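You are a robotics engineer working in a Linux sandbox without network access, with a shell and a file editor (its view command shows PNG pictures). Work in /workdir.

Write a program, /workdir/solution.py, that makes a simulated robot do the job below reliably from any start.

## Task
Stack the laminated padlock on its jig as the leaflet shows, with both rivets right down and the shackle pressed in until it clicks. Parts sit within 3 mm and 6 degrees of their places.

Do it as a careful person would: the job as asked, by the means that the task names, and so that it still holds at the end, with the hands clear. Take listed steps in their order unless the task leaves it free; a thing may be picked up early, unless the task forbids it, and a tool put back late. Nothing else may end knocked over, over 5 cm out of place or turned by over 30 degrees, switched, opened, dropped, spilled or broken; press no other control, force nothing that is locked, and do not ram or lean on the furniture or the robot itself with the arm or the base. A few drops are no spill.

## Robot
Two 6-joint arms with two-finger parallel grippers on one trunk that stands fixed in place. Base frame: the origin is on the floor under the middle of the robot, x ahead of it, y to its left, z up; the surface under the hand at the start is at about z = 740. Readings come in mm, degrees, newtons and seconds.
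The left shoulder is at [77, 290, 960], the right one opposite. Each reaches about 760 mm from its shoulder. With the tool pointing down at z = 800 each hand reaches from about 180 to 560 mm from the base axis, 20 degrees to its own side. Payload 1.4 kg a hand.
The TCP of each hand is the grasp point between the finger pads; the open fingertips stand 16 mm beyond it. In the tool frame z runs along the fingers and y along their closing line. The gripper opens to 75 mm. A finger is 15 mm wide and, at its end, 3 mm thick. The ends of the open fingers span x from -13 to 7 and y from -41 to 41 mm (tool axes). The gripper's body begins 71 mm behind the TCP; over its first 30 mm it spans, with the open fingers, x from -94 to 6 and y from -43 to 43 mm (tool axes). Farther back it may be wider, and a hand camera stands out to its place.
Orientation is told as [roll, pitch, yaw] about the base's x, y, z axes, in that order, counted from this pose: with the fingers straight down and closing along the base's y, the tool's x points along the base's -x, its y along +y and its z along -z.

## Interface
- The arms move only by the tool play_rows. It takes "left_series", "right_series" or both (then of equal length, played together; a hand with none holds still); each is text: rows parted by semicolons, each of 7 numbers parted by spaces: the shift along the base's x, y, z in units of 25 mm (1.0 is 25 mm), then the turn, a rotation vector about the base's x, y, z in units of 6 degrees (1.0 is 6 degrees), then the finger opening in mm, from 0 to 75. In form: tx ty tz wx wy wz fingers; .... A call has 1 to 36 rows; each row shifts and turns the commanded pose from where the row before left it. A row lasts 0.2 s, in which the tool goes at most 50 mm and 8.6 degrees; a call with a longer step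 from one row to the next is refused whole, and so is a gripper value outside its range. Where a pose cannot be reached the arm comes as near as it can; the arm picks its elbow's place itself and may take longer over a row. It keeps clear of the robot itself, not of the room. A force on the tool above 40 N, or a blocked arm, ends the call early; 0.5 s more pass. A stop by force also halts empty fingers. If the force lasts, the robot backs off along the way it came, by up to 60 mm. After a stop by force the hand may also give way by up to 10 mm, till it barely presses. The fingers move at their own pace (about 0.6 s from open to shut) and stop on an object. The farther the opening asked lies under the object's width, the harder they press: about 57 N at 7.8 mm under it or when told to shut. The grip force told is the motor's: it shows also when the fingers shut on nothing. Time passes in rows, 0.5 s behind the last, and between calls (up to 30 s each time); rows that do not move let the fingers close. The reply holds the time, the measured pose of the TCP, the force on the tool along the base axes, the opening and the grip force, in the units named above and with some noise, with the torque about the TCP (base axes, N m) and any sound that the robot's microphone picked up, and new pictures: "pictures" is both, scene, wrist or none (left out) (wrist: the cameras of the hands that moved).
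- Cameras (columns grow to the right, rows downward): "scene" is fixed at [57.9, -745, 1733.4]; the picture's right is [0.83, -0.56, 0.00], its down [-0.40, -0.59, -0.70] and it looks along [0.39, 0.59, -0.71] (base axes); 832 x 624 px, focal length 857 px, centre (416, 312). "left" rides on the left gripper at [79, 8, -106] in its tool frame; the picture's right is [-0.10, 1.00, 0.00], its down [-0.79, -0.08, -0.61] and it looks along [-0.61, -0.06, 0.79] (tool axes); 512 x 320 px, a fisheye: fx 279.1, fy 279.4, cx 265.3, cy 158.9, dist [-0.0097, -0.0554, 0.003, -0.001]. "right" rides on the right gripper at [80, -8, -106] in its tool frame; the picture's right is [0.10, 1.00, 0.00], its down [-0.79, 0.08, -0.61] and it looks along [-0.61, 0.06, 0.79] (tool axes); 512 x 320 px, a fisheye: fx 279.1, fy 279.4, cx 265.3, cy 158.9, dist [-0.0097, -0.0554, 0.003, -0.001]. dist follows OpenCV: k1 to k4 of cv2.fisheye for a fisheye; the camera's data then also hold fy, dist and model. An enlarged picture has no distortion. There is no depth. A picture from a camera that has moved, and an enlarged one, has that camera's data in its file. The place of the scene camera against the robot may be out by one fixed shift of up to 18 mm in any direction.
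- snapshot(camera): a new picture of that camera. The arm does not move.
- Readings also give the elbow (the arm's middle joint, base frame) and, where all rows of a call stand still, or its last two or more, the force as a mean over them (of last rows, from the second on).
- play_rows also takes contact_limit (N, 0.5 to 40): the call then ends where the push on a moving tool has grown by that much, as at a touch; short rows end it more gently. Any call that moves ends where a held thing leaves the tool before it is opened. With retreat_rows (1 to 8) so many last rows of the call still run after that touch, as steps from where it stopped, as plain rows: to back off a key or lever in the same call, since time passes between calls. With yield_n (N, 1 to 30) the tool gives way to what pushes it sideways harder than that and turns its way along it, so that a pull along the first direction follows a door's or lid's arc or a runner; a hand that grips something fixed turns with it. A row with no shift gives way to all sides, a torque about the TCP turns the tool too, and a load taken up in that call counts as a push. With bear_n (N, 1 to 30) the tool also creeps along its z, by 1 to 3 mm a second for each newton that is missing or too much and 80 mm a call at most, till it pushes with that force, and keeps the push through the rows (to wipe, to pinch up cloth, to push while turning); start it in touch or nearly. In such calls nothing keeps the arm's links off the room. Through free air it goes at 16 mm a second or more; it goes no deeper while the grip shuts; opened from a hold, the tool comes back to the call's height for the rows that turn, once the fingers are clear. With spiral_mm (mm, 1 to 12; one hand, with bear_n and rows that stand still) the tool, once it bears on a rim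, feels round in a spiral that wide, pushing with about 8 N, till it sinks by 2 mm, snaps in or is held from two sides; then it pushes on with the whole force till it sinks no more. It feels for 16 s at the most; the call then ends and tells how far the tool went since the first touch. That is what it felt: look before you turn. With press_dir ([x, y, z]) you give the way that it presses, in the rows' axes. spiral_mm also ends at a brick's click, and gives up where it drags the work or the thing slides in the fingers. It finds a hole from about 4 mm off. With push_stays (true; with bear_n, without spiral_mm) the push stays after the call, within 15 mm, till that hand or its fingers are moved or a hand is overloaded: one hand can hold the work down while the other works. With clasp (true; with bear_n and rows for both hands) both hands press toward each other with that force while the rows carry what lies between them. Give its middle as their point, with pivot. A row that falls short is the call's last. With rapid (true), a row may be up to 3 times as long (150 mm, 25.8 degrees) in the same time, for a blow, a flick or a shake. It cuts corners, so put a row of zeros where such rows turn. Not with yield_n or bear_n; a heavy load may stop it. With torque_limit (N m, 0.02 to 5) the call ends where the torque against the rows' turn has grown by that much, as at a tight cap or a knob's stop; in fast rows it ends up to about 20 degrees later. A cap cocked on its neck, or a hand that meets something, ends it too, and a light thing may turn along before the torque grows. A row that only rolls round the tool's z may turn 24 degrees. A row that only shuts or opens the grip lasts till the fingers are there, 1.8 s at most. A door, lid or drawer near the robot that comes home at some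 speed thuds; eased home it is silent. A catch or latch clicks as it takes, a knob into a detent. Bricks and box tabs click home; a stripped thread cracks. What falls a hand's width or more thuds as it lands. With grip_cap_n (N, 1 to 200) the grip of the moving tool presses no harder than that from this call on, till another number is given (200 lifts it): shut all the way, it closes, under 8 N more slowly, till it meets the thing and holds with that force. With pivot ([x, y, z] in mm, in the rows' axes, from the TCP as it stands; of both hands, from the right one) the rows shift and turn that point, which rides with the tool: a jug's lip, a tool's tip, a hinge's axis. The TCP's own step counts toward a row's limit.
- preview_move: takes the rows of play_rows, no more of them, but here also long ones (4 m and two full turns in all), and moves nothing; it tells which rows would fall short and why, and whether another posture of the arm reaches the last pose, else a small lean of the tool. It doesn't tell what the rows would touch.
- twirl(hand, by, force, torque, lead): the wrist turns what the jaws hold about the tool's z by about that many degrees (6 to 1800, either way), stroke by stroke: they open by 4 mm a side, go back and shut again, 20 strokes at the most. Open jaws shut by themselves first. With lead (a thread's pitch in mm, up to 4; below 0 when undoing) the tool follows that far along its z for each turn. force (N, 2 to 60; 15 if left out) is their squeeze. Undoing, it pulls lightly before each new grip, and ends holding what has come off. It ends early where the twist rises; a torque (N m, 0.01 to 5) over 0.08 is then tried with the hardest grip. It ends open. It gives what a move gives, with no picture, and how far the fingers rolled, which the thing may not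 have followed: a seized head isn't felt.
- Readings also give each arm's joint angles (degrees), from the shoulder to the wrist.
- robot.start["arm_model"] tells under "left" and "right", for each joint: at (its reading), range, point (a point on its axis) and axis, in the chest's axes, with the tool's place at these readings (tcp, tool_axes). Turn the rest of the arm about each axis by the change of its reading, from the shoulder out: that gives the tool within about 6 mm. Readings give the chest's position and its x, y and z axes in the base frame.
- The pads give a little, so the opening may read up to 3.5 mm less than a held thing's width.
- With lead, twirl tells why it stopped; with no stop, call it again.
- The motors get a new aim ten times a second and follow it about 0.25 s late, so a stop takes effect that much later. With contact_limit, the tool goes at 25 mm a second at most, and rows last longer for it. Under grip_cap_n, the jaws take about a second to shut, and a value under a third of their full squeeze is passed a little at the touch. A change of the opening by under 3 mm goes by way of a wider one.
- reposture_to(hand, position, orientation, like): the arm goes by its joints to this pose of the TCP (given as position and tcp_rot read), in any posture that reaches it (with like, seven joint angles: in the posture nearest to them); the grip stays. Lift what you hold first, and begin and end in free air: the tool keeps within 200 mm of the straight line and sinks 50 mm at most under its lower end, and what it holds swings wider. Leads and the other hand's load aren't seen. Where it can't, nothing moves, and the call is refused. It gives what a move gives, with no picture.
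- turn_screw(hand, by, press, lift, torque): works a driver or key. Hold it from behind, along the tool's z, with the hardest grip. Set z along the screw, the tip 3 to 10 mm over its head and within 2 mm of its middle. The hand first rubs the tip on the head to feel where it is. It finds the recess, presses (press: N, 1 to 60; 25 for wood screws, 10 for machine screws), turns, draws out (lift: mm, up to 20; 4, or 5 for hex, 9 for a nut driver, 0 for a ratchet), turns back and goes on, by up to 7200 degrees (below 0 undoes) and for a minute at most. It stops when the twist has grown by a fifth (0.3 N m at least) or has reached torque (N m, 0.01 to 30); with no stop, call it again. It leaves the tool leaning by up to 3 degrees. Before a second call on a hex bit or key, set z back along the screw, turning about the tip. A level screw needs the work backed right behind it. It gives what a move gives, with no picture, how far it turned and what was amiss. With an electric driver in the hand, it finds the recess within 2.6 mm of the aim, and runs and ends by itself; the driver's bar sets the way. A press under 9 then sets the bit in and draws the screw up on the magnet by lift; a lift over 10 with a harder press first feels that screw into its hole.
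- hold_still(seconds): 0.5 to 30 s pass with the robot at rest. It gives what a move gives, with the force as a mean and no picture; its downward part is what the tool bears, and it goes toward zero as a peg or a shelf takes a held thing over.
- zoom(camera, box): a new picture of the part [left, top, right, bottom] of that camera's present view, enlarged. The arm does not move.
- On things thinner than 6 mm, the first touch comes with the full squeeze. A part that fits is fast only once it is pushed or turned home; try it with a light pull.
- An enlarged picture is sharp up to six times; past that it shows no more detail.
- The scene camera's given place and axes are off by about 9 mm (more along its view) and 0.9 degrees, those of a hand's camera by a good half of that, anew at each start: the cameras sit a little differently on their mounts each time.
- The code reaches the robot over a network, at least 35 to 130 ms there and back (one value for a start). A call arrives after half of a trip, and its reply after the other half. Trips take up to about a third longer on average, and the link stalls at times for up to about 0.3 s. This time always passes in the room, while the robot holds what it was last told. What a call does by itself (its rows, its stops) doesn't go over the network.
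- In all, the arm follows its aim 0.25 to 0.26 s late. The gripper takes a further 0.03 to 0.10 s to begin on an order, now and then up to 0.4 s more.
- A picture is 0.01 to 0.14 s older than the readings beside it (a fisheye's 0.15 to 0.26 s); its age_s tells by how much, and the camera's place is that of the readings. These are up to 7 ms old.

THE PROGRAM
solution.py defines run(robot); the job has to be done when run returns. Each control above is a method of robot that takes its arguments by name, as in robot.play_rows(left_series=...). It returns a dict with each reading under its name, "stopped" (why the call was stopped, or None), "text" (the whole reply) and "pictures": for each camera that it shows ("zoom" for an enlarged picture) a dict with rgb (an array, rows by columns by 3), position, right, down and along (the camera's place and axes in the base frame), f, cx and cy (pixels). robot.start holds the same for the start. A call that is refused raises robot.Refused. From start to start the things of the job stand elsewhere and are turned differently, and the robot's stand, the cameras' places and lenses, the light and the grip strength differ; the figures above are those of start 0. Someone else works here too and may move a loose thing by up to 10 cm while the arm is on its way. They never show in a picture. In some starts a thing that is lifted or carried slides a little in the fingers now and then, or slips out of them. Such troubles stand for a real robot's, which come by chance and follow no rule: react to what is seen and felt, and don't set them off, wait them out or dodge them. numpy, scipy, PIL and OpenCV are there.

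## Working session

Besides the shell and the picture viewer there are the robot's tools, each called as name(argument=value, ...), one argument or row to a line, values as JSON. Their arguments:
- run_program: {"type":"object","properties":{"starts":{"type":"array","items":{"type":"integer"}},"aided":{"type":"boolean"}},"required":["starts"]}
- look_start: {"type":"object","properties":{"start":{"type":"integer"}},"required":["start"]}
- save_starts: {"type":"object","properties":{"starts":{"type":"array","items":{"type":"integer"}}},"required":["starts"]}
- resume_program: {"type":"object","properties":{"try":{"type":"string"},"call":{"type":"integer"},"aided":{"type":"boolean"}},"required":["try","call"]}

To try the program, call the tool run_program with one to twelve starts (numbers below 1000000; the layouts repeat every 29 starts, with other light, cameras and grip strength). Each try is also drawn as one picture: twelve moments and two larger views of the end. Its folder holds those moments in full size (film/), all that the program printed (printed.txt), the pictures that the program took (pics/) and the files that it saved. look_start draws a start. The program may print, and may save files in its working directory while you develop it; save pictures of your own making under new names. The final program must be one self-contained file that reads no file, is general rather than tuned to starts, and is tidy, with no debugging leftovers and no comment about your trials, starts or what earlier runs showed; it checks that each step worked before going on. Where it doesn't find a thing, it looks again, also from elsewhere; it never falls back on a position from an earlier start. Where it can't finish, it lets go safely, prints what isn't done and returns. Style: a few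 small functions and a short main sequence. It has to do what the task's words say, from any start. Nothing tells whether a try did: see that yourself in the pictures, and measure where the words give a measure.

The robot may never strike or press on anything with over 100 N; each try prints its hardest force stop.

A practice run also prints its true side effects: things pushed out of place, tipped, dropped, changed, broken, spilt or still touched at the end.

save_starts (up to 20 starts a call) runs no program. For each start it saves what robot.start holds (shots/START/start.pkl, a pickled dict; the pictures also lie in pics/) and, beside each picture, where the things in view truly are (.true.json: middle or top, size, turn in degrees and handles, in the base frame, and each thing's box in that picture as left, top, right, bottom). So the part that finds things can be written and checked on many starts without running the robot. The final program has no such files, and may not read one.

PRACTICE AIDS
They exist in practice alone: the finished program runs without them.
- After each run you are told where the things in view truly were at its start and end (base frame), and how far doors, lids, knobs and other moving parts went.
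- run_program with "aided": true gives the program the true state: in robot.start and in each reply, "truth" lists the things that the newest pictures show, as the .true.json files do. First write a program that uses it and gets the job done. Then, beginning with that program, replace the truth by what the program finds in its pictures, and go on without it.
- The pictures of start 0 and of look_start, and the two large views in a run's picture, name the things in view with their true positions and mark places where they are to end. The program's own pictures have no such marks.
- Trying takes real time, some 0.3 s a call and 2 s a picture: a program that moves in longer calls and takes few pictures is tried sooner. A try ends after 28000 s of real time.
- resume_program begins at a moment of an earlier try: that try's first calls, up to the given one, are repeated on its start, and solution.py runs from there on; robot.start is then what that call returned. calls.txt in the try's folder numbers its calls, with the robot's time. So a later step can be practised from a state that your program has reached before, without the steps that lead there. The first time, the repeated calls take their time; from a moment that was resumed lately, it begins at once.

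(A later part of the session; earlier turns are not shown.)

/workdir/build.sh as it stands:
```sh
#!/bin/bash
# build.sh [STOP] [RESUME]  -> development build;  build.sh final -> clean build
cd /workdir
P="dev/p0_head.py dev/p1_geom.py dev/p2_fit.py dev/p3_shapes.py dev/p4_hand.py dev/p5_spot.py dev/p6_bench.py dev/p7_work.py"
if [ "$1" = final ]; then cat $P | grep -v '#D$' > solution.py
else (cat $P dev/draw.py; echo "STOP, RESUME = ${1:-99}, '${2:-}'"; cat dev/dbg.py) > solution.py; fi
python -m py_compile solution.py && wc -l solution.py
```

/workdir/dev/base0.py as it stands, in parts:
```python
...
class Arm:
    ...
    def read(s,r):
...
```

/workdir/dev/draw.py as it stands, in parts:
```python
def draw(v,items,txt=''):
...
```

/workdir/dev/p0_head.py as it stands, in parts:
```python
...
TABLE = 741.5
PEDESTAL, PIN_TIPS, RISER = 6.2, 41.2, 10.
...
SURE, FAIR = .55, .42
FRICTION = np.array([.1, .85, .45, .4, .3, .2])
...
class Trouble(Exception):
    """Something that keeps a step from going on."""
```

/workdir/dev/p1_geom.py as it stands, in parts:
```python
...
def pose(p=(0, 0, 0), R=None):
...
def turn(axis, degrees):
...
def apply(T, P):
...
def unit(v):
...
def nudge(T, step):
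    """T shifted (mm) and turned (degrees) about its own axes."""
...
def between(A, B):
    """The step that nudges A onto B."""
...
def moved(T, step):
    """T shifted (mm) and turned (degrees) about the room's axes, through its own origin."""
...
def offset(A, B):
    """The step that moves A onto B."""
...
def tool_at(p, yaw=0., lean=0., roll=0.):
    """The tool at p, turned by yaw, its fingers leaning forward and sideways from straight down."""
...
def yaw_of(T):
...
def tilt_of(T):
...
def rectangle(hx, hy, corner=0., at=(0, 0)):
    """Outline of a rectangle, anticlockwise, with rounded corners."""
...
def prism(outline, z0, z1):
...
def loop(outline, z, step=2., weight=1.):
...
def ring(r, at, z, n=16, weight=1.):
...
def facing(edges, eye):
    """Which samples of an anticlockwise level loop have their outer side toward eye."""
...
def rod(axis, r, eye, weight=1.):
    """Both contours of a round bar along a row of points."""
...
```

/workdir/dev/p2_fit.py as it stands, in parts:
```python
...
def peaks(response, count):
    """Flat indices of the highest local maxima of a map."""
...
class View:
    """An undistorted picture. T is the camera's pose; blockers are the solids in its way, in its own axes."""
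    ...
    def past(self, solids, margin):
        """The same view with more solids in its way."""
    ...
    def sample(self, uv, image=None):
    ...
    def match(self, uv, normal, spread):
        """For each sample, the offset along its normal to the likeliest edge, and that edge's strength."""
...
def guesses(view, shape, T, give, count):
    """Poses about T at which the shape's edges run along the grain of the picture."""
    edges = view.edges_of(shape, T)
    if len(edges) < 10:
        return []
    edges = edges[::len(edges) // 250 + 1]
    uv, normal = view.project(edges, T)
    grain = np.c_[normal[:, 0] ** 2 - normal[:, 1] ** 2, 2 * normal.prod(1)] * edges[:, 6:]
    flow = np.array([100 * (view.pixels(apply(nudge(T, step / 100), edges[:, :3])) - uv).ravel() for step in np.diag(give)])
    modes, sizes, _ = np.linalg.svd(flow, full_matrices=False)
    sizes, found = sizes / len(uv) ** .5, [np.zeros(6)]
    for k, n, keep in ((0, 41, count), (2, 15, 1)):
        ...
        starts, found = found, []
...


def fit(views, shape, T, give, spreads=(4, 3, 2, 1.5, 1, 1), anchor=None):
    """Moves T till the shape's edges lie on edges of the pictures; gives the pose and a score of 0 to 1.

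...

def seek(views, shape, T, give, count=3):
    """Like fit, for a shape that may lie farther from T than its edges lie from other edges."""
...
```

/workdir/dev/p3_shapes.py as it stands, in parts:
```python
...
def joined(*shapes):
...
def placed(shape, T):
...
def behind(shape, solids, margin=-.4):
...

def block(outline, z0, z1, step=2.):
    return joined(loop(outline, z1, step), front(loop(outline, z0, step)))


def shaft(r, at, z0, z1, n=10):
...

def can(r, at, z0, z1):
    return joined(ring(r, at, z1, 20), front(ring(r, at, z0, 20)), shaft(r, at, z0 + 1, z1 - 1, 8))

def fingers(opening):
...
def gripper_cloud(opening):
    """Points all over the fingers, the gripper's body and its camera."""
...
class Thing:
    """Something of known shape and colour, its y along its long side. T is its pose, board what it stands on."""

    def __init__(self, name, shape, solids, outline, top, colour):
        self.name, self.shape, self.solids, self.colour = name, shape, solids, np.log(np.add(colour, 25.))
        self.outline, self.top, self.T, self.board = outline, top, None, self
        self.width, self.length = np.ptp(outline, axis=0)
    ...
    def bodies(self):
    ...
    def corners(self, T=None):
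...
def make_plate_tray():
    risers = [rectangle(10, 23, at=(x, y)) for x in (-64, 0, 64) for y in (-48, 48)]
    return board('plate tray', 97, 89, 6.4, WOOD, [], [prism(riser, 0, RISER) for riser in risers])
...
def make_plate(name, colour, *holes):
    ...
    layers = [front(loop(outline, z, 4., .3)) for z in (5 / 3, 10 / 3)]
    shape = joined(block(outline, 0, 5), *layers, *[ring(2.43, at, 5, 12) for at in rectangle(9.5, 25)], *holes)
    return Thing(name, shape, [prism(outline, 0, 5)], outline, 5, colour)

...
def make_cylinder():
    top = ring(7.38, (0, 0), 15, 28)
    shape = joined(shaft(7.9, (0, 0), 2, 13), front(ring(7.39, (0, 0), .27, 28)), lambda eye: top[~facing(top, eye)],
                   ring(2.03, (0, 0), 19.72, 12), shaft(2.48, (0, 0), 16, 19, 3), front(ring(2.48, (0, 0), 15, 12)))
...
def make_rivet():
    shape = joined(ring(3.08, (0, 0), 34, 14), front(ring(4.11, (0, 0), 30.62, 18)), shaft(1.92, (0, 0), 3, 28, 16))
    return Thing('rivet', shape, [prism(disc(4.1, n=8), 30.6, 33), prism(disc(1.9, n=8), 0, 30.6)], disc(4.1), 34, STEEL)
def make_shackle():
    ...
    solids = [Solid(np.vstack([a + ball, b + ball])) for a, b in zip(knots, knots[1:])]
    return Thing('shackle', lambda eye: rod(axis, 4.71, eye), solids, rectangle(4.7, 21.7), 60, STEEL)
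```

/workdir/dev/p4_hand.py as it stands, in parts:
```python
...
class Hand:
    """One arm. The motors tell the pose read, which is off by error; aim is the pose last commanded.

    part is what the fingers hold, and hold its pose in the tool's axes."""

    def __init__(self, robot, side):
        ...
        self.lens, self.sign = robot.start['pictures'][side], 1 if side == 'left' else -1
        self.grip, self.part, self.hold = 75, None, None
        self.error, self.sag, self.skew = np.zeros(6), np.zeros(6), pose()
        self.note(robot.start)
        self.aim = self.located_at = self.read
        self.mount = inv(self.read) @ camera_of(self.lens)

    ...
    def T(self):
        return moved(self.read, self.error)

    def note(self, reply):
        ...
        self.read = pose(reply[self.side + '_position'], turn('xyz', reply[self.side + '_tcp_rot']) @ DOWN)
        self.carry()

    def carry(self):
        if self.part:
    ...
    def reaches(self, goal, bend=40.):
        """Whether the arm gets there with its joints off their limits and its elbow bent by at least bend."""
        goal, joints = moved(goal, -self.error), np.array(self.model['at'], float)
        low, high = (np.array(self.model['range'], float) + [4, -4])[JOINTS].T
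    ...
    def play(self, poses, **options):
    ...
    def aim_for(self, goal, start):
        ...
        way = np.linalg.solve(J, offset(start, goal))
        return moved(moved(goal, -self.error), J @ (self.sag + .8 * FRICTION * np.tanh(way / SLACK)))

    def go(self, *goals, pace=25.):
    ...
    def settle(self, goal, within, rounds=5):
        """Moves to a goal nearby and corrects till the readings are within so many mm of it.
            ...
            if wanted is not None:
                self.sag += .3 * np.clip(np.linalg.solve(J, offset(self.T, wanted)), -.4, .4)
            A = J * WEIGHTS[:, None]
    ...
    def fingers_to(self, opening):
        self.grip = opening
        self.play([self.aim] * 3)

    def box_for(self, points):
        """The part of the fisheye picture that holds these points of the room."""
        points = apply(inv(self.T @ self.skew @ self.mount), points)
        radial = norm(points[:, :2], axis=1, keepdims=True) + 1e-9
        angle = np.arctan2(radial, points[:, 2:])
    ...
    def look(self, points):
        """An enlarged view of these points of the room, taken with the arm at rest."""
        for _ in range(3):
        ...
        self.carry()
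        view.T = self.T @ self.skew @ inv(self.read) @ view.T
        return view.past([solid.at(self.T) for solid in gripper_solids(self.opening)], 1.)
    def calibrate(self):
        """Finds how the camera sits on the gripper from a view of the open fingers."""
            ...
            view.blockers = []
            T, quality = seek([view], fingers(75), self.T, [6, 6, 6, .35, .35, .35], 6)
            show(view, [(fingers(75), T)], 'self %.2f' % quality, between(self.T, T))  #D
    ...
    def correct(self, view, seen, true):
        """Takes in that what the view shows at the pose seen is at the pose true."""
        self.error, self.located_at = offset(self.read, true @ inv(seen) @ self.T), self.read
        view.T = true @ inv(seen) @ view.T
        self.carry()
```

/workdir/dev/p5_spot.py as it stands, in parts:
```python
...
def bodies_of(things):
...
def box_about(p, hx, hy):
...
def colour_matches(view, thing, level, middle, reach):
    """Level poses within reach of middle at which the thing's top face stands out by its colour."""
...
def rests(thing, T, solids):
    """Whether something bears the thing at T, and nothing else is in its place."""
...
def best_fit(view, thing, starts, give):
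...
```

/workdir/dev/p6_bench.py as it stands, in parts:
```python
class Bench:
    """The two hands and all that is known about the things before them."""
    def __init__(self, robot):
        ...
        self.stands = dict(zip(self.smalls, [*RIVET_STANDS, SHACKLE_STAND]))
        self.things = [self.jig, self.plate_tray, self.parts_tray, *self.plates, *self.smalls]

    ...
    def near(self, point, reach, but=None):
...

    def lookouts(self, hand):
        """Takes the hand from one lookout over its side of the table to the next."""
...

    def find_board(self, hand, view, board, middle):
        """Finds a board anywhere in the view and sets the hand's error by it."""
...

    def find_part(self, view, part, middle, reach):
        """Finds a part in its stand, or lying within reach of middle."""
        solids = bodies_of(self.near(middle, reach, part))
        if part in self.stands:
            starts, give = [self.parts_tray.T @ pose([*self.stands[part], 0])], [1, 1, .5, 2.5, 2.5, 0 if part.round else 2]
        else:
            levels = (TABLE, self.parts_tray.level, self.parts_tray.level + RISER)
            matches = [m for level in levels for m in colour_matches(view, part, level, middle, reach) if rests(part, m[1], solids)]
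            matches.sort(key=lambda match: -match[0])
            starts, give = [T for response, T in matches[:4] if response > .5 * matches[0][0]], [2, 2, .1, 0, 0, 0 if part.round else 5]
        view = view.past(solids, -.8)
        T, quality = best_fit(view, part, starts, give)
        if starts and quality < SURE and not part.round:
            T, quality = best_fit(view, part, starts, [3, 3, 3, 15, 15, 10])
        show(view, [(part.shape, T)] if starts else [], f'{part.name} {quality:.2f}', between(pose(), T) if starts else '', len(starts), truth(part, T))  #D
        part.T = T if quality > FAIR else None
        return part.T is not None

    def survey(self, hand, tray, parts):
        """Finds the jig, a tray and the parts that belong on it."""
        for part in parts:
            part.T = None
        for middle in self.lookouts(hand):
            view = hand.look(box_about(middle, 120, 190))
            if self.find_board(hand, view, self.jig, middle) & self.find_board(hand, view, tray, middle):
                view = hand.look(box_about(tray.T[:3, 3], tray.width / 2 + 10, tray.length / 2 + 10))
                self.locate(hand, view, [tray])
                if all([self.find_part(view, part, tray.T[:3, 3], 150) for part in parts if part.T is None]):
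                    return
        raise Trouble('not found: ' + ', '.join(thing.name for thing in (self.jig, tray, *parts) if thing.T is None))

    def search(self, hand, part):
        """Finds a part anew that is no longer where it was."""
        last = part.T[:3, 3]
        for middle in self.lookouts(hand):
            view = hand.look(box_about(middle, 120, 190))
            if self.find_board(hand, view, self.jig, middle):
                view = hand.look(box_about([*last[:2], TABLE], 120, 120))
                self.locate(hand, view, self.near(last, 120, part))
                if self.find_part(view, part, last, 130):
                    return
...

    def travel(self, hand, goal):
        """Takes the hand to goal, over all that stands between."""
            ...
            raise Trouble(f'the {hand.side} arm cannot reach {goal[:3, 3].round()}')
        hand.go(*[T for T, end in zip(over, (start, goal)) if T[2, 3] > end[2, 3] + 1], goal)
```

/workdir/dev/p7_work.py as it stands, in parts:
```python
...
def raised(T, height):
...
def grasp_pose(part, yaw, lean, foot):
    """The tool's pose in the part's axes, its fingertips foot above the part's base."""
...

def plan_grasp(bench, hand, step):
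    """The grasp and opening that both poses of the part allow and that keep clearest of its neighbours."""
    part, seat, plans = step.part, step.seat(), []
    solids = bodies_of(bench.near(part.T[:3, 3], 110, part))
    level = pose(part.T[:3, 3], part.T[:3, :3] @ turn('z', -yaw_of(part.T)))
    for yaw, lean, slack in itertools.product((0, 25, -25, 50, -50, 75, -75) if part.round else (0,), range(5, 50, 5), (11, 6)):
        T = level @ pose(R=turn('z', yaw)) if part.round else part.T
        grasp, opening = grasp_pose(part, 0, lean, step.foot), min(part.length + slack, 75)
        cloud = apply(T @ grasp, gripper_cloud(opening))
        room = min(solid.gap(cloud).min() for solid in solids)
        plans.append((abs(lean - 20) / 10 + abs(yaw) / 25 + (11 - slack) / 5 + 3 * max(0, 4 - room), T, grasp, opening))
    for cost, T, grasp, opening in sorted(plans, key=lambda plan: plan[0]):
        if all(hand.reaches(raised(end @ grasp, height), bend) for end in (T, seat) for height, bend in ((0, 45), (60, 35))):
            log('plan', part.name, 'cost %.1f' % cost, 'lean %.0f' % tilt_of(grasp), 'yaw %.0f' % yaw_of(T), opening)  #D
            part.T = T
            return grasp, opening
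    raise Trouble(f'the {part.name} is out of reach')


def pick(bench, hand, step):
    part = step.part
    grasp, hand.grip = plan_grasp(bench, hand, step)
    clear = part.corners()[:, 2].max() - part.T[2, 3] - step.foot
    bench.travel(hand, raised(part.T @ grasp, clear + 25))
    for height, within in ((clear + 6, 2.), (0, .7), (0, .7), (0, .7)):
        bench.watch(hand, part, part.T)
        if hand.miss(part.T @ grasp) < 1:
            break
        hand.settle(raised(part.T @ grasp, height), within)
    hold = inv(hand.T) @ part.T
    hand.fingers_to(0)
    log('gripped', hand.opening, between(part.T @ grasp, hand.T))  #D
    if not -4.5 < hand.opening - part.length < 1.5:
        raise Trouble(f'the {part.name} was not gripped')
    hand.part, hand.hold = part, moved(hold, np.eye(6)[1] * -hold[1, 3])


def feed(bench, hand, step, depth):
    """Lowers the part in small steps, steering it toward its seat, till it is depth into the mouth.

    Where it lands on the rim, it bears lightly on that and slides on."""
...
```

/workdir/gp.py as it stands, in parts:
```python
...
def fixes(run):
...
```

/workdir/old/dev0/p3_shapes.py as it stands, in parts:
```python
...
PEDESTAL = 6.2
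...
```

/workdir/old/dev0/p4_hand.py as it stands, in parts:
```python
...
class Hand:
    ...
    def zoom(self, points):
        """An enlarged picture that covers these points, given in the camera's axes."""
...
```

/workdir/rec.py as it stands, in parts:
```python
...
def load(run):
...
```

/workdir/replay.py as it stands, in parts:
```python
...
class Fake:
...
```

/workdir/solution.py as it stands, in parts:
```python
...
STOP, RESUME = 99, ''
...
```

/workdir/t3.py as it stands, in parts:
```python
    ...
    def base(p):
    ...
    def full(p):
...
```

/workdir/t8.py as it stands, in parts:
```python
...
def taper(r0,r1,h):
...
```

```bash
cd /workdir && mkdir -p old/v1 && cp dev/p*.py dev/dbg.py old/v1/ && python - <<'EOF'
def sub(p,*pairs):
    s=open(p).read()
    for a,b in zip(pairs[::2],pairs[1::2]):
        assert s.count(a)==1,(p,a,s.count(a)); s=s.replace(a,b)
    open(p,'w').write(s)
def cut(p,a,b,new):
    s=open(p).read(); i=s.index(a); j=s.index(b,i) if b else len(s); open(p,'w').write(s[:i]+new+s[j:])

cut('dev/p2_fit.py',"    sizes, found = sizes / len(uv) ** .5, [np.zeros(6)]","def fit(",'''    sizes = sizes / len(uv) ** .5
    found = [(0, k * modes[:, 2]) for k in np.linspace(-2.4, 2.4, 7)]
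    for k, n, span, blur, keep in ((0, 41, 2.6, max(sizes * [.065, 0, .3, .6, 0, 0]), 2), (2, 11, .65, sizes[4] / 2, 1)):
        grid = np.stack(np.meshgrid(np.linspace(-span, span, n), np.linspace(-2.6, 2.6, n)), -1).reshape(-1, 2) @ modes[:, k:k + 2].T
        fine, coarse = [cv2.GaussianBlur(view.grain, (0, 0), np.clip(blur, 1.5, 7) * width) for width in (1, 3)]
        starts, found, bands = found, [], fine - .6 * coarse
        for steps in (start + grid for _, start in starts):
            response = (view.sample(uv + (steps @ flow).reshape(len(steps), -1, 2), bands) * grain).sum((1, 2))
            response *= np.exp(-.02 * (steps ** 2).sum(1))
            found += [(response[i], steps[i]) for i in peaks(response.reshape(n, n), keep)]
    distinct = []
    for _, step in sorted(found, key=lambda guess: -guess[0]):
        if all(norm((step - other) @ modes * sizes) > 3 for other in distinct):
            distinct.append(step)
    return [nudge(T, step * give) for step in distinct[:count]]


''')
sub('dev/p2_fit.py',"def seek(views, shape, T, give, count=3):","def seek(views, shape, T, give, count=4):")

sub('dev/p3_shapes.py','''def can(r, at, z0, z1):''','''def taper(tip, r, height, at=(0, 0)):
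    """The contour of a rod's lower end, which narrows from radius r to tip over that height."""
    cone = -np.arctan2(r - tip, height)
    share = np.tile(np.r_[np.zeros(6), .25, .5, .75, np.ones(4)], 2)
    slope = np.tile(np.tan(np.r_[np.linspace(-1.13, cone, 6), [cone] * 3, np.linspace(cone, 0, 4)]), 2)
    radius, z = tip + (r - tip) * share, height * share

    def edges(eye):
        to = eye[:2] - at
        cosine = (radius - slope * (eye[2] - z)) / norm(to)
        angle = np.arctan2(to[1], to[0]) + np.repeat([1, -1], 13) * np.arccos(np.clip(cosine, -1, 1))
        out = np.c_[np.cos(angle), np.sin(angle)]
        P = np.c_[out * radius[:, None] + at, z]
        return np.c_[P, unit(np.cross(np.c_[out, slope], eye - P)), np.full(26, .6)][np.abs(cosine) < 1]
    return edges


def can(r, at, z0, z1):''',
'''def block(outline''','''def back(edges):
    return lambda eye: edges[~facing(edges, eye)]


def block(outline''',
'''its y along its long side. T is its pose, board what it stands on."""''','''its y along its long side. T is its pose, stacked its shape on top of the stack."""''',
"self.outline, self.top, self.T, self.board = outline, top, None, self","self.outline, self.top, self.T, self.stacked = outline, top, None, shape",
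"rectangle(10, 23, at=(x, y))","rectangle(10, 26.5, at=(x, y))",
'''    shape = joined(block(outline, 0, 5), *layers, *[ring(2.43, at, 5, 12) for at in rectangle(9.5, 25)], *holes)
    return Thing(name, shape, [prism(outline, 0, 5)], outline, 5, colour)''',
'''    holes = joined(*[ring(2.43, at, 5, 12) for at in rectangle(9.5, 25)], *holes)
    plate = Thing(name, joined(block(outline, 0, 5), *layers, holes), [prism(outline, 0, 5)], outline, 5, colour)
    plate.stacked = joined(back(loop(outline, 5)), holes)
    return plate''',
'''    top = ring(7.38, (0, 0), 15, 28)
''','',"lambda eye: top[~facing(top, eye)]","back(ring(7.38, (0, 0), 15, 28))",
"shaft(1.92, (0, 0), 3, 28, 16))","shaft(1.92, (0, 0), 3, 28, 16), taper(.4, 1.92, 2.2))",
"    return Thing('shackle', lambda eye: rod(axis, 4.71, eye), solids,","    shape = joined(lambda eye: rod(axis, 4.71, eye), *[taper(3.7, 4.71, 1.8, (0, y)) for y in (-17, 17)])\n    return Thing('shackle', shape, solids,")

sub('dev/p4_hand.py',
'''    part is what the fingers hold, and hold its pose in the tool's axes."""''','''    part is what the fingers hold, hold its pose in the tool's axes, and taken that pose as it was gripped."""''',
'''self.grip, self.part, self.hold = 75, None, None
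        self.error, self.sag, self.skew = np.zeros(6), np.zeros(6), pose()
        self.note(robot.start)
        self.aim = self.located_at = self.read
''','''self.grip, self.part, self.hold, self.taken, self.heard = 75, None, None, None, ''
        self.error, self.sag, self.skew, self.twist, self.fixes = np.zeros(6), np.zeros(6), pose(), 0, []
        self.note(robot.start)
        self.aim = self.located_at = self.read
''',
'''        return moved(self.read, self.error)
''','''        return moved(self.read, self.error_at(self.read))

    def error_at(self, read):
        """The error last found, carried over to another place: the room may be turned by twist against the arm."""
        x, y = read[:2, 3] - self.located_at[:2, 3]
        return self.error + [-self.twist * y, self.twist * x, 0, 0, 0, 0]

    def reading_at(self, T):
        return moved(T, -self.error_at(moved(T, -self.error)))
''',
"goal, joints = moved(goal, -self.error), np.array","goal, joints = self.reading_at(goal), np.array",
"        self.carry()\n\n    def carry","        self.heard += str(reply.get('heard', ''))\n        self.carry()\n\n    def carry",
"return moved(moved(goal, -self.error), J @","return moved(self.reading_at(goal), J @",
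"self.sag += .3 * np.clip(np.linalg.solve(J, offset(self.T, wanted)), -.4, .4)","self.sag = np.clip(self.sag + .3 * np.linalg.solve(J, offset(self.T, wanted)), -FRICTION / 2, FRICTION / 2)",
'''        self.grip = opening
        self.play([self.aim] * 3)
''','''        self.grip = opening
        self.play([self.aim] * 3)

    def shift(self, step, about):
        """Adds a step, made about that pose, to the command."""
        self.play([moved(about, step) @ inv(about) @ self.aim] * 2)
''',
'''        self.error, self.located_at = offset(self.read, true @ inv(seen) @ self.T), self.read
''','''        self.error, self.located_at = offset(self.read, true @ inv(seen) @ self.T), self.read
        self.fixes.append([*self.read[:2, 3], *self.error[:2]])
        x, y, dx, dy = (self.fixes - np.mean(self.fixes, 0)).T
        self.twist = (x @ dy - y @ dx) / (x @ x + y @ y + 2500)
''')
cut('dev/p4_hand.py','''        """An enlarged view of these''',"        view.T = self.T @ self.skew",'''        """An enlarged view of these points of the room."""
        view = View(self.robot.zoom(camera=self.side, box=self.box_for(points))['pictures']['zoom'])
        self.read = moved(self.read, np.r_[view.T[:3, 3] - (self.read @ self.mount)[:3, 3], 0, 0, 0])
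        self.carry()
''')

cut('dev/p6_bench.py',"    def lookouts(","    def find_board",'''    def lookouts(self, hand, x, y):
        """Takes the hand from one lookout over that place to the next."""
        for dx, dy, lean in ((0, 0, 15), (0, 60, 15), (0, -60, 20), (-70, 0, 10), (40, 0, 30)):
            goal = tool_at((np.clip(x - 91, 330, 460) + dx, y + dy * hand.sign, 950), 0, lean)
            if hand.reaches(goal, 25):
                self.travel(hand, goal)
                yield np.array([x, y + dy * hand.sign, TABLE])

''')
cut('dev/p6_bench.py',"    def find_part(","    def travel",'''    def find_part(self, view, part, middle, reach):
        """Finds a part in its stand, or lying within reach of middle."""
        solids = bodies_of(self.near(middle, reach, part))
        if part in self.stands:
            starts, give = [self.parts_tray.T @ pose([*self.stands[part], 0])], [1, 1, .5, 2.5, 2.5, 0 if part.round else 2]
        else:
            levels = (TABLE, self.parts_tray.level, self.parts_tray.level + RISER)
            matches = [m for level in levels for m in colour_matches(view, part, level, middle, reach) if rests(part, m[1], solids)]
            matches.sort(key=lambda match: -match[0])
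            starts = [T for response, T in matches[:4] if response > .5 * matches[0][0]]
            give = [5, 5, .1, 0, 0, 0] if part.round else [2, 2, .1, 0, 0, 5]
        view = view.past(solids, -.8)
        T, quality = best_fit(view, part, starts, give)
        if starts and quality < SURE and not part.round:
            T, quality = best_fit(view, part, starts, [3, 3, 3, 15, 15, 10])
        show(view, [(part.shape, T)] if starts else [], f'{part.name} {quality:.2f}', between(pose(), T) if starts else '', len(starts), truth(part, T))  #D
        if quality > FAIR:
            part.T = T
        return quality > FAIR

    def survey(self, hand, tray, parts):
        """Finds the jig, a tray and the parts that belong on it."""
        for middle in self.lookouts(hand, 515, 90 * hand.sign - 40):
            view = hand.look(box_about(middle, 120, 190))
            if self.find_board(hand, view, self.jig, middle) & self.find_board(hand, view, tray, middle):
                view = hand.look(box_about(tray.T[:3, 3], tray.width / 2 + 10, tray.length / 2 + 10))
                self.locate(hand, view, [tray])
                if all([self.find_part(view, part, tray.T[:3, 3], 150) for part in parts if part.T is None]):
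                    return
        raise Trouble('not found: ' + ', '.join(thing.name for thing in (self.jig, tray, *parts) if thing.T is None))

    def search(self, hand, part):
        """Finds a part anew that is no longer where it was."""
        last = np.r_[part.T[:2, 3], TABLE]
        for _ in self.lookouts(hand, *last[:2]):
            view = hand.look(box_about(last, 120, 120))
            self.locate(hand, view, self.near(last, 120, part))
            if self.find_part(view, part, last, 130):
                return
        raise Trouble(f'the {part.name} is not found')

    def locate(self, hand, view, things, cover=None):
        """Sets the hand's error by known things in the view; cover may hide some of them."""
        tool, doubt = hand.T, 1.2 + min(norm(offset(hand.located_at, hand.read) * [1, 1, 1, 3, 3, 3]) / 25, 5)
        buried = [thing for thing in self.stack if thing in self.plates][:-1]
        shapes = [placed(thing.stacked if thing in self.stack else thing.shape, thing.T) for thing in things if thing not in buried]
        shape = behind(joined(np.zeros((0, 7)), *shapes), bodies_of(things))
        edges = placed(shape, inv(tool))(apply(inv(tool), view.T[:3, 3]))
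        clear = view.past(cover.bodies(), 1.5) if cover else view
        T, quality = seek([clear], lambda eye: edges, tool, doubt * np.array([1, 1, 1, .3, .3, .3]))
        if quality < SURE:
            far, better = seek([clear], lambda eye: edges, tool, (doubt + 4) * np.array([1, 1, 1, .3, .3, .3]), 8)
            T, quality = (far, better) if better > quality + .05 else (T, quality)
        DRAWN.append((lambda eye: edges, T, copy.copy(clear))); log(' locate %.2f doubt %.1f' % (quality, doubt), offset(T, tool), 'twist %.3f' % hand.twist)  #D
        if quality > FAIR:
            hand.correct(view, T, tool)
        return quality > FAIR

    def refit(self, view, part, shape, T, tight, loose):
        """The part's pose near T, and whether it is far off; it takes a clearly better fit to believe that."""
        view = view.past(bodies_of(self.near(T[:3, 3], 60, part)), -.4)
        spin = [1, 1, 1, 1, 1, not part.round]
        close, quality = seek([view], shape, T, np.multiply(tight, spin), 1)
        far, better = seek([view], shape, T, np.multiply(loose, spin))
        log(' refit', part.name, '%.2f' % quality, between(T, close), '%.2f' % better, between(T, far))  #D
        DRAWN.append((shape, far if better > quality + .06 else close, copy.copy(view)))  #D
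        if max(quality, better - .06) < FAIR - .07 * part.round:
            raise Trouble(f'the {part.name} is not seen where it should be')
        return (far, True) if better > quality + .06 else (close, False)

    def watch_part(self, hand, part):
        """Looks at a loose part; renews the hand's error and the part's pose."""
        view = hand.look(np.vstack([part.corners(), box_about(part.T[:3, 3], 22, 40)]))
        self.locate(hand, view, self.near(part.T[:3, 3], 70))
        part.T, _ = self.refit(view, part, part.shape, part.T, [1, 1, .1, .2, .2, 1.5], [4, 4, 2, 5, 5, 6])

    def watch_jig(self, hand, part):
        """Looks at the stack and at a part held over it or left on it; renews the hand's error and the part's pose."""
        view = hand.look(np.vstack([part.corners(), apply(self.jig.T, box_about([0, 0, PEDESTAL], 24, 42))]))
        if hand.part:
            part.T, slid = self.refit(view, part, part.shape, hand.T @ hand.taken, [.7, .3, .7, .5, 2, .4], [4, 1, 4, 2, 10, 1.5])
            hand.hold = inv(hand.T) @ part.T
            hand.taken = hand.hold if slid else hand.taken
        if not self.locate(hand, view, [self.jig, *self.stack], part):
            raise Trouble('the jig is not seen where it should be')
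        if not hand.part:
            part.T, _ = self.refit(view, part, part.stacked, part.T, [.4, .4, .5, .3, .3, .7], [.6, .6, 4, 4, 4, 2])

''')
sub('dev/p6_bench.py',"        self.things = [","        self.stack, self.things = [], [",
"        hand.go(*[T for T, end","        hand.sag /= 2\n        hand.go(*[T for T, end")

cut('dev/p7_work.py',"def plan_grasp",None,'''def plan_grasp(bench, hand, step):
    """The grasp and opening that both poses of the part allow and that keep clearest of its neighbours."""
    part, seat, plans = step.part, step.seat(), []
    solids = [prism(rectangle(2000, 2000), 0, TABLE), *bodies_of(bench.near(part.T[:3, 3], 110, part))]
    level = pose(part.T[:3, 3], part.T[:3, :3] @ turn('z', -yaw_of(part.T)))
    yaws = (0, 25, -25, 50, -50, 75, -75) if part.round else (0,)
    for yaw, lean, slack, higher in itertools.product(yaws, range(5, 50, 5), (11, 6), (0, 1.5)):
        T = level @ pose(R=turn('z', yaw)) if part.round else part.T
        grasp, opening = grasp_pose(part, 0, lean, step.foot + higher), min(part.length + slack, 75)
        cloud = apply(T @ grasp, gripper_cloud(opening))
        under, beside = [min(solid.gap(cloud + [0, 0, up]).min() for solid in solids) for up in (0, 3.5)]
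        cost = abs(lean - 20) / 10 + abs(yaw) / 25 + (11 - slack) / 5 + higher / 2 + 2 * max(0, 4 - beside) + 4 * max(0, .5 - under)
        plans.append((cost, T, grasp, opening))
    for cost, T, grasp, opening in sorted(plans, key=lambda plan: plan[0]):
        if all(hand.reaches(raised(end @ grasp, height), bend) for end in (T, seat) for height, bend in ((0, 45), (60, 35))):
            log('plan', part.name, 'cost %.1f' % cost, 'lean %.0f' % tilt_of(grasp), 'yaw %.0f' % yaw_of(T), opening, 'foot %.1f' % apply(grasp, (6, 0, 16))[2])  #D
            part.T = T
            return grasp, opening
    raise Trouble(f'the {part.name} is out of reach')


def pick(bench, hand, step):
    part = step.part
    grasp, hand.grip = plan_grasp(bench, hand, step)
    clear = part.corners()[:, 2].max() - part.T[2, 3] - step.foot
    bench.travel(hand, raised(part.T @ grasp, clear + 25))
    for height, within in ((clear + 6, 2.), (0, .7), (0, .7), (0, .7)):
        bench.watch_part(hand, part)
        if hand.miss(part.T @ grasp) < 1:
            break
        hand.settle(raised(part.T @ grasp, height), within)
    hold = inv(hand.T) @ part.T
    hand.fingers_to(0)
    log('gripped', hand.opening, between(part.T @ grasp, hand.T))  #D
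    if not -4.5 < hand.opening - part.length < 1.5:
        raise Trouble(f'the {part.name} was not gripped')
    hand.part = part
    hand.hold = hand.taken = moved(hold, np.eye(6)[1] * -hold[1, 3])


def feed(bench, hand, step, bias):
    """Lowers the part in small steps, steering it toward its seat; tells whether it went into the mouth."""
    part, free, touches = step.part, None, 0
    for k in range(30):
        if k % 2 == 0 and step.height() < step.mouth + 9:
            bench.watch_jig(hand, part)
        miss, gap = offset(part.T, step.seat()) + np.r_[bias, 0, 0, 0, 0], step.height() - step.mouth
        log(' feed', k, 'gap %.1f' % gap, miss, 'lag', offset(hand.aim, hand.read)[:3])  #D
        if gap < -step.depth or touches > 6:
            break
        if gap > 1.2 or free is None:
            free = hand.aim[2, 3] - gap
            hand.shift(np.r_[.7 * miss[:2], -np.clip(gap / 2 - norm(miss[:2]) + .7, .6, 3.5), .5 * miss[3:]], part.T)
        else:
            touches += 1
            side = unit(miss[:2]) * np.clip(1.2 * norm(miss[:2]), 0, 1.5)
            hand.shift(np.r_[side, -np.clip(hand.aim[2, 3] - free + 10, 0, 3), 0, 0, .5 * miss[5]], part.T)
    return gap < -step.depth


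def sink(bench, hand, step):
    """Takes a part that has gone in down to its seat; tells whether it got near enough to drop home."""
    for _ in range(3):
        if step.height() > step.drop + 1:
            hand.go(step.tool(hand, max(step.drop - 1, step.height() - 15)), pace=6.)
    for _ in range(4):
        if step.height() > step.drop + 1:
            hand.shift(np.r_[offset(step.part.T, step.seat())[:2], -3, 0, 0, 0], step.part.T)
    log('release at', between(step.seat(), step.part.T))  #D
    return step.height() < min(step.drop + 6, step.mouth - step.depth)


def snap(hand):
    """Presses the shackle down, harder step by step, till it clicks."""
    for _ in range(14):
        if 'snap' in hand.heard:
            break
        hand.shift(np.eye(6)[2] * -2.5, hand.T)
    return 'snap' in hand.heard


def insert(bench, hand, step):
    """Lines the part up over its seat and takes it home; where it lands on the rim, it is lifted and set on again."""
    bench.travel(hand, step.tool(hand, step.mouth + 25))
    for attempt, bias in enumerate([0] * 4 + [-.7, .7] * 3):
        if attempt:
            hand.go(step.tool(hand, step.mouth + 22), pace=10.)
        bench.watch_jig(hand, step.part)
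        hand.go(step.tool(hand, step.mouth + 13), pace=8.)
        hand.heard = ''
        if feed(bench, hand, step, (bias, 0)) and sink(bench, hand, step) and (not step.clicks or snap(hand)):
            return
    raise Trouble(f'the {step.part.name} does not go in')


def let_go(hand, opening):
    """Eases the arm, opens the fingers and draws them up."""
    hand.go(hand.T, pace=8.)
    hand.part = None
    hand.fingers_to(min(opening, 75))
    hand.go(raised(hand.T, 25), pace=8.)


def check_seat(bench, hand, step):
    step.part.T = step.seat()
    bench.watch_jig(hand, step.part)
    log('seated', between(step.seat(), step.part.T))  #D
    if step.height() > 2 or tilt_of(step.part.T) > 4 or 'pop' in hand.heard:
        raise Trouble(f'the {step.part.name} is not right down')
    step.part.T = pose([*step.part.T[:2, 3], step.seat()[2, 3]], turn('z', yaw_of(step.part.T)))
    bench.stack.append(step.part)


class Step:
    """A part and its seat: at the place at on the thing guide.

    mouth is the height over the seat at which it begins to go in, depth how far below that it is surely in,
    drop the height from which it may be let go, and foot that of the fingertips over its base."""

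    def __init__(self, part, guide, at, mouth, depth, drop, foot, clicks=False):
        self.part, self.guide, self.at, self.clicks = part, guide, at, clicks
        self.mouth, self.depth, self.drop, self.foot = mouth, depth, drop, foot

    def seat(self):
        return pose(apply(self.guide.T, self.at), turn('z', yaw_of(self.guide.T)))

    def height(self):
        return between(self.seat(), self.part.T)[2]

    def tool(self, hand, height):
        return raised(self.seat(), height) @ inv(hand.hold)


def leaflet(bench):
    plates = [Step(plate, bench.jig, (0, 0, PEDESTAL + 5 * k), PIN_TIPS - PEDESTAL - 5 * k, 2.8, 2, -1) for k, plate in enumerate(bench.plates)]
    first, second, shackle, cylinder, bar = bench.smalls
    core, latch, cover = [bench.plates[k] for k in (1, 4, 5)]
    return [*plates[:2], Step(cylinder, core, (0, 0, 0), 5, 2.5, .5, 7), *plates[2:5], Step(bar, latch, (0, 0, 0), 5, 2.2, 1.5, 1.2), plates[5],
            Step(first, cover, (-9.5, 25, -25), 30, 3.5, 2, 29), Step(second, cover, (9.5, -25, -25), 30, 3.5, 2, 29),
            Step(shackle, cover, (0, 0, -20), 25, 3.5, 1, 32, clicks=True)]


def park(bench, hand):
    bench.travel(hand, tool_at((380, 230 * hand.sign, 900), 0, 15))


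def hand_for(bench, part):
    """The hand on the part's side; the other one makes room."""
    hand, other = (bench.left, bench.right)[::1 if part.T[1, 3] > bench.jig.T[1, 3] else -1]
    if other.part:
        return other
    if abs(other.T[1, 3]) < 200:
        park(bench, other)
    return hand


def recover(bench, hand, part):
    """Backs off after trouble; a part that is not in the fingers is looked for anew."""
    hand.fingers_to(hand.grip)
    if hand.part and hand.opening > 1.5:
        hand.go(raised(hand.T, 20), pace=8.)
    else:
        let_go(hand, max(hand.opening + 8, part.length + 8))
        hand.grip = 75
        bench.search(hand, part)


def fit_part(bench, step):
    for tries_left in range(4, -1, -1):
        hand = hand_for(bench, step.part)
        try:
            if not hand.part:
                pick(bench, hand, step)
            insert(bench, hand, step)
            let_go(hand, step.part.length + 9)
            return check_seat(bench, hand, step)
        except Trouble as trouble:
            log('TROUBLE', trouble)  #D
            if not tries_left:
                raise
            recover(bench, hand, step.part)


def prepare(bench):
    for hand in (bench.left, bench.right):
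        hand.calibrate()
    for hand, tray, parts in ((bench.left, bench.plate_tray, bench.plates), (bench.right, bench.parts_tray, bench.smalls)):
        bench.survey(hand, tray, parts)
        park(bench, hand)


def run(robot):
    bench = Bench(robot)
    steps = leaflet(bench)
    prepare(bench)
    for step in steps:
        if checkpoint(bench, steps.index(step)): continue  #D
        fit_part(bench, step)
    for hand in (bench.left, bench.right):
        park(bench, hand)
''')
EOF
cat > dev/dbg.py <<'EOF'

import pickle, sys, time, traceback, os
np.set_printoptions(precision=2, suppress=True, linewidth=220, floatmode='fixed')
STATE = dict(n=0, calls=0, robot=None, first=0, truth={}); DRAWN = []; LOGF = open('log.txt', 'w'); RECORD = []; WATCH = []
def log(*a):
    print(f"[{STATE['calls']}]", *a, file=LOGF, flush=True)
def sound(reply):
    return 'SOUND ' + str(reply['heard']) if 'heard' in reply else ''
def truth(part, T):
    c = [t for t in STATE['truth'].get('now', []) if t['name'] == part.name]
    if not c or T is None: return ''
    t = min(c, key=lambda t: norm(np.array(t['centre'][:2]) - T[:2, 3]))
    return f"TRUE {t['centre']} yaw {t['yaw']} tilt {t['tilt']} z {t['foot_top_z']}"
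def show(view, items, title, *more):
    log('PIC', STATE['n'], title, *more)
    cv2.imwrite(f"v{STATE['n']:03d}.jpg", draw(view, items, f"{STATE['n']} {title}")[..., ::-1], [cv2.IMWRITE_JPEG_QUALITY, 92]); STATE['n'] += 1
def snapshot_state(bench):
    return copy.deepcopy(dict(things=[t.T for t in bench.things], stack=[bench.things.index(t) for t in bench.stack],
        hands=[{k: (bench.things.index(v) if k == 'part' and v else v) for k, v in h.__dict__.items() if k not in ('robot', 'reply', 'lens', 'model')} for h in (bench.left, bench.right)]))
def checkpoint(bench, k):
    if k < STATE['first']: return True
    if k >= STOP: raise SystemExit
    log('=== STEP', k, 'cpu %.0f' % time.process_time(), 't', bench.left.reply['t'], bench.right.reply['t']); pickle.dump((k, snapshot_state(bench), dict(STATE['robot'].start)), open(f'state{k}.pkl', 'wb'))
def resume(bench):
    k, s, _ = pickle.load(open(RESUME, 'rb')); STATE['first'] = k
    for t, T in zip(bench.things, s['things']): t.T = T
    bench.stack = [bench.things[i] for i in s['stack']]
    for h, d in zip((bench.left, bench.right), s['hands']):
        h.__dict__.update(d); h.part = None if d['part'] is None else bench.things[d['part']]
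class Spy:
    def __init__(self, robot):
        self.robot, self.start, self.Refused = robot, robot.start, robot.Refused
        if RESUME: self.start = pickle.load(open(RESUME, 'rb'))[2]
    def __getattr__(self, name):
        def call(**k):
            r = getattr(self.robot, name)(**k); STATE['calls'] += 1
            RECORD.append((name, k, {a: b for a, b in r.items() if a not in ('pictures',)}))
            if r.get('truth'): STATE['truth']['now'] = r['truth']['things'] if isinstance(r['truth'], dict) else r['truth']
            return r
        return call
real_look = Hand.look
def look(hand, points):
    STATE['view'] = real_look(hand, points); DRAWN.clear(); return STATE['view']
Hand.look = look
def watched(name):
    real = getattr(Bench, name)
    def watch(bench, hand, part):
        WATCH.append(dict(n=STATE['calls'], pic=STATE['n'], name=name, state=snapshot_state(bench), side=hand.side, part=bench.things.index(part)))
        try: return real(bench, hand, part)
        finally:
            if name != 'search': show(STATE['view'], DRAWN, part.name, 'at', between(bench.jig.T, part.T), truth(part, part.T))
    setattr(Bench, name, watch)
for name in ('watch_part', 'watch_jig', 'search'): watched(name)
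real_prepare = prepare
def prepare(bench):
    resume(bench) if RESUME else real_prepare(bench)
real_run = run
def run(robot):
    STATE['robot'] = Spy(robot)
    try: real_run(STATE['robot'])
    except SystemExit: pass
    except Exception as e:
        log(traceback.format_exc()); print(repr(e)[:200])
    pickle.dump((RECORD, {a: b for a, b in robot.start.items() if a != 'pictures'}), open('record.pkl', 'wb')); pickle.dump(WATCH, open('watch.pkl', 'wb'))
    log('END cpu %.0f' % time.process_time())
EOF
./build.sh; cat > t9.py <<'EOF'
exec(open('lib.py').read())
# calibration and survey on recorded pictures
for d in sorted(glob.glob('runs/018*')):
    f=Fake(d); b=Bench(f); out=[]
    for h in (b.left,b.right):
        view=h.look(apply(h.T,[(6,0,0)])); view.blockers=[]
        T,q=seek([view],fingers(75),h.T,[6,6,6,.35,.35,.35],6); out.append('%.2f %s'%(q,between(h.T,T)[:3]))
    print(d,*out)
EOF
python t9.py
```

```text
1138 solution.py
runs/018_start0 0.85 [ 0.91 -4.8   1.63] 0.83 [ 2.12 -0.5  -4.2 ]
runs/018_start1 0.85 [-1.84 -2.68  3.32] 0.79 [-4.1  -3.27  7.36]
runs/018_start2 0.86 [-5.83  7.32  6.7 ] 0.80 [-1.65 -1.94  7.29]
runs/018_start3 0.83 [0.66 2.04 2.02] 0.77 [ 10.6    4.8  -10.77]
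runs/018_start4 0.80 [-8.91  2.01  3.14] 0.79 [-0.17  3.64 -2.31]
runs/018_start5 0.81 [  4.05  -2.97 -12.6 ] 0.81 [ 5.83  2.41 -3.79]
runs/018_start6 0.86 [-3.05 -2.74  2.27] 0.76 [ 7.16 -7.28 -3.78]
runs/018_start7 0.84 [-0.4   6.49 -5.32] 0.82 [-0.65 -4.47 -7.81]
```

```bash
cd /workdir && sed -i 's/seek(\[view\], fingers(75), self.T, \[6, 6, 6, .35, .35, .35\], 6)/seek([view], fingers(75), self.T, [7, 7, 7, .35, .35, .35], 8)/' dev/p4_hand.py && ./build.sh && cp solution.py old/sol019.py
```

```text
1138 solution.py
```

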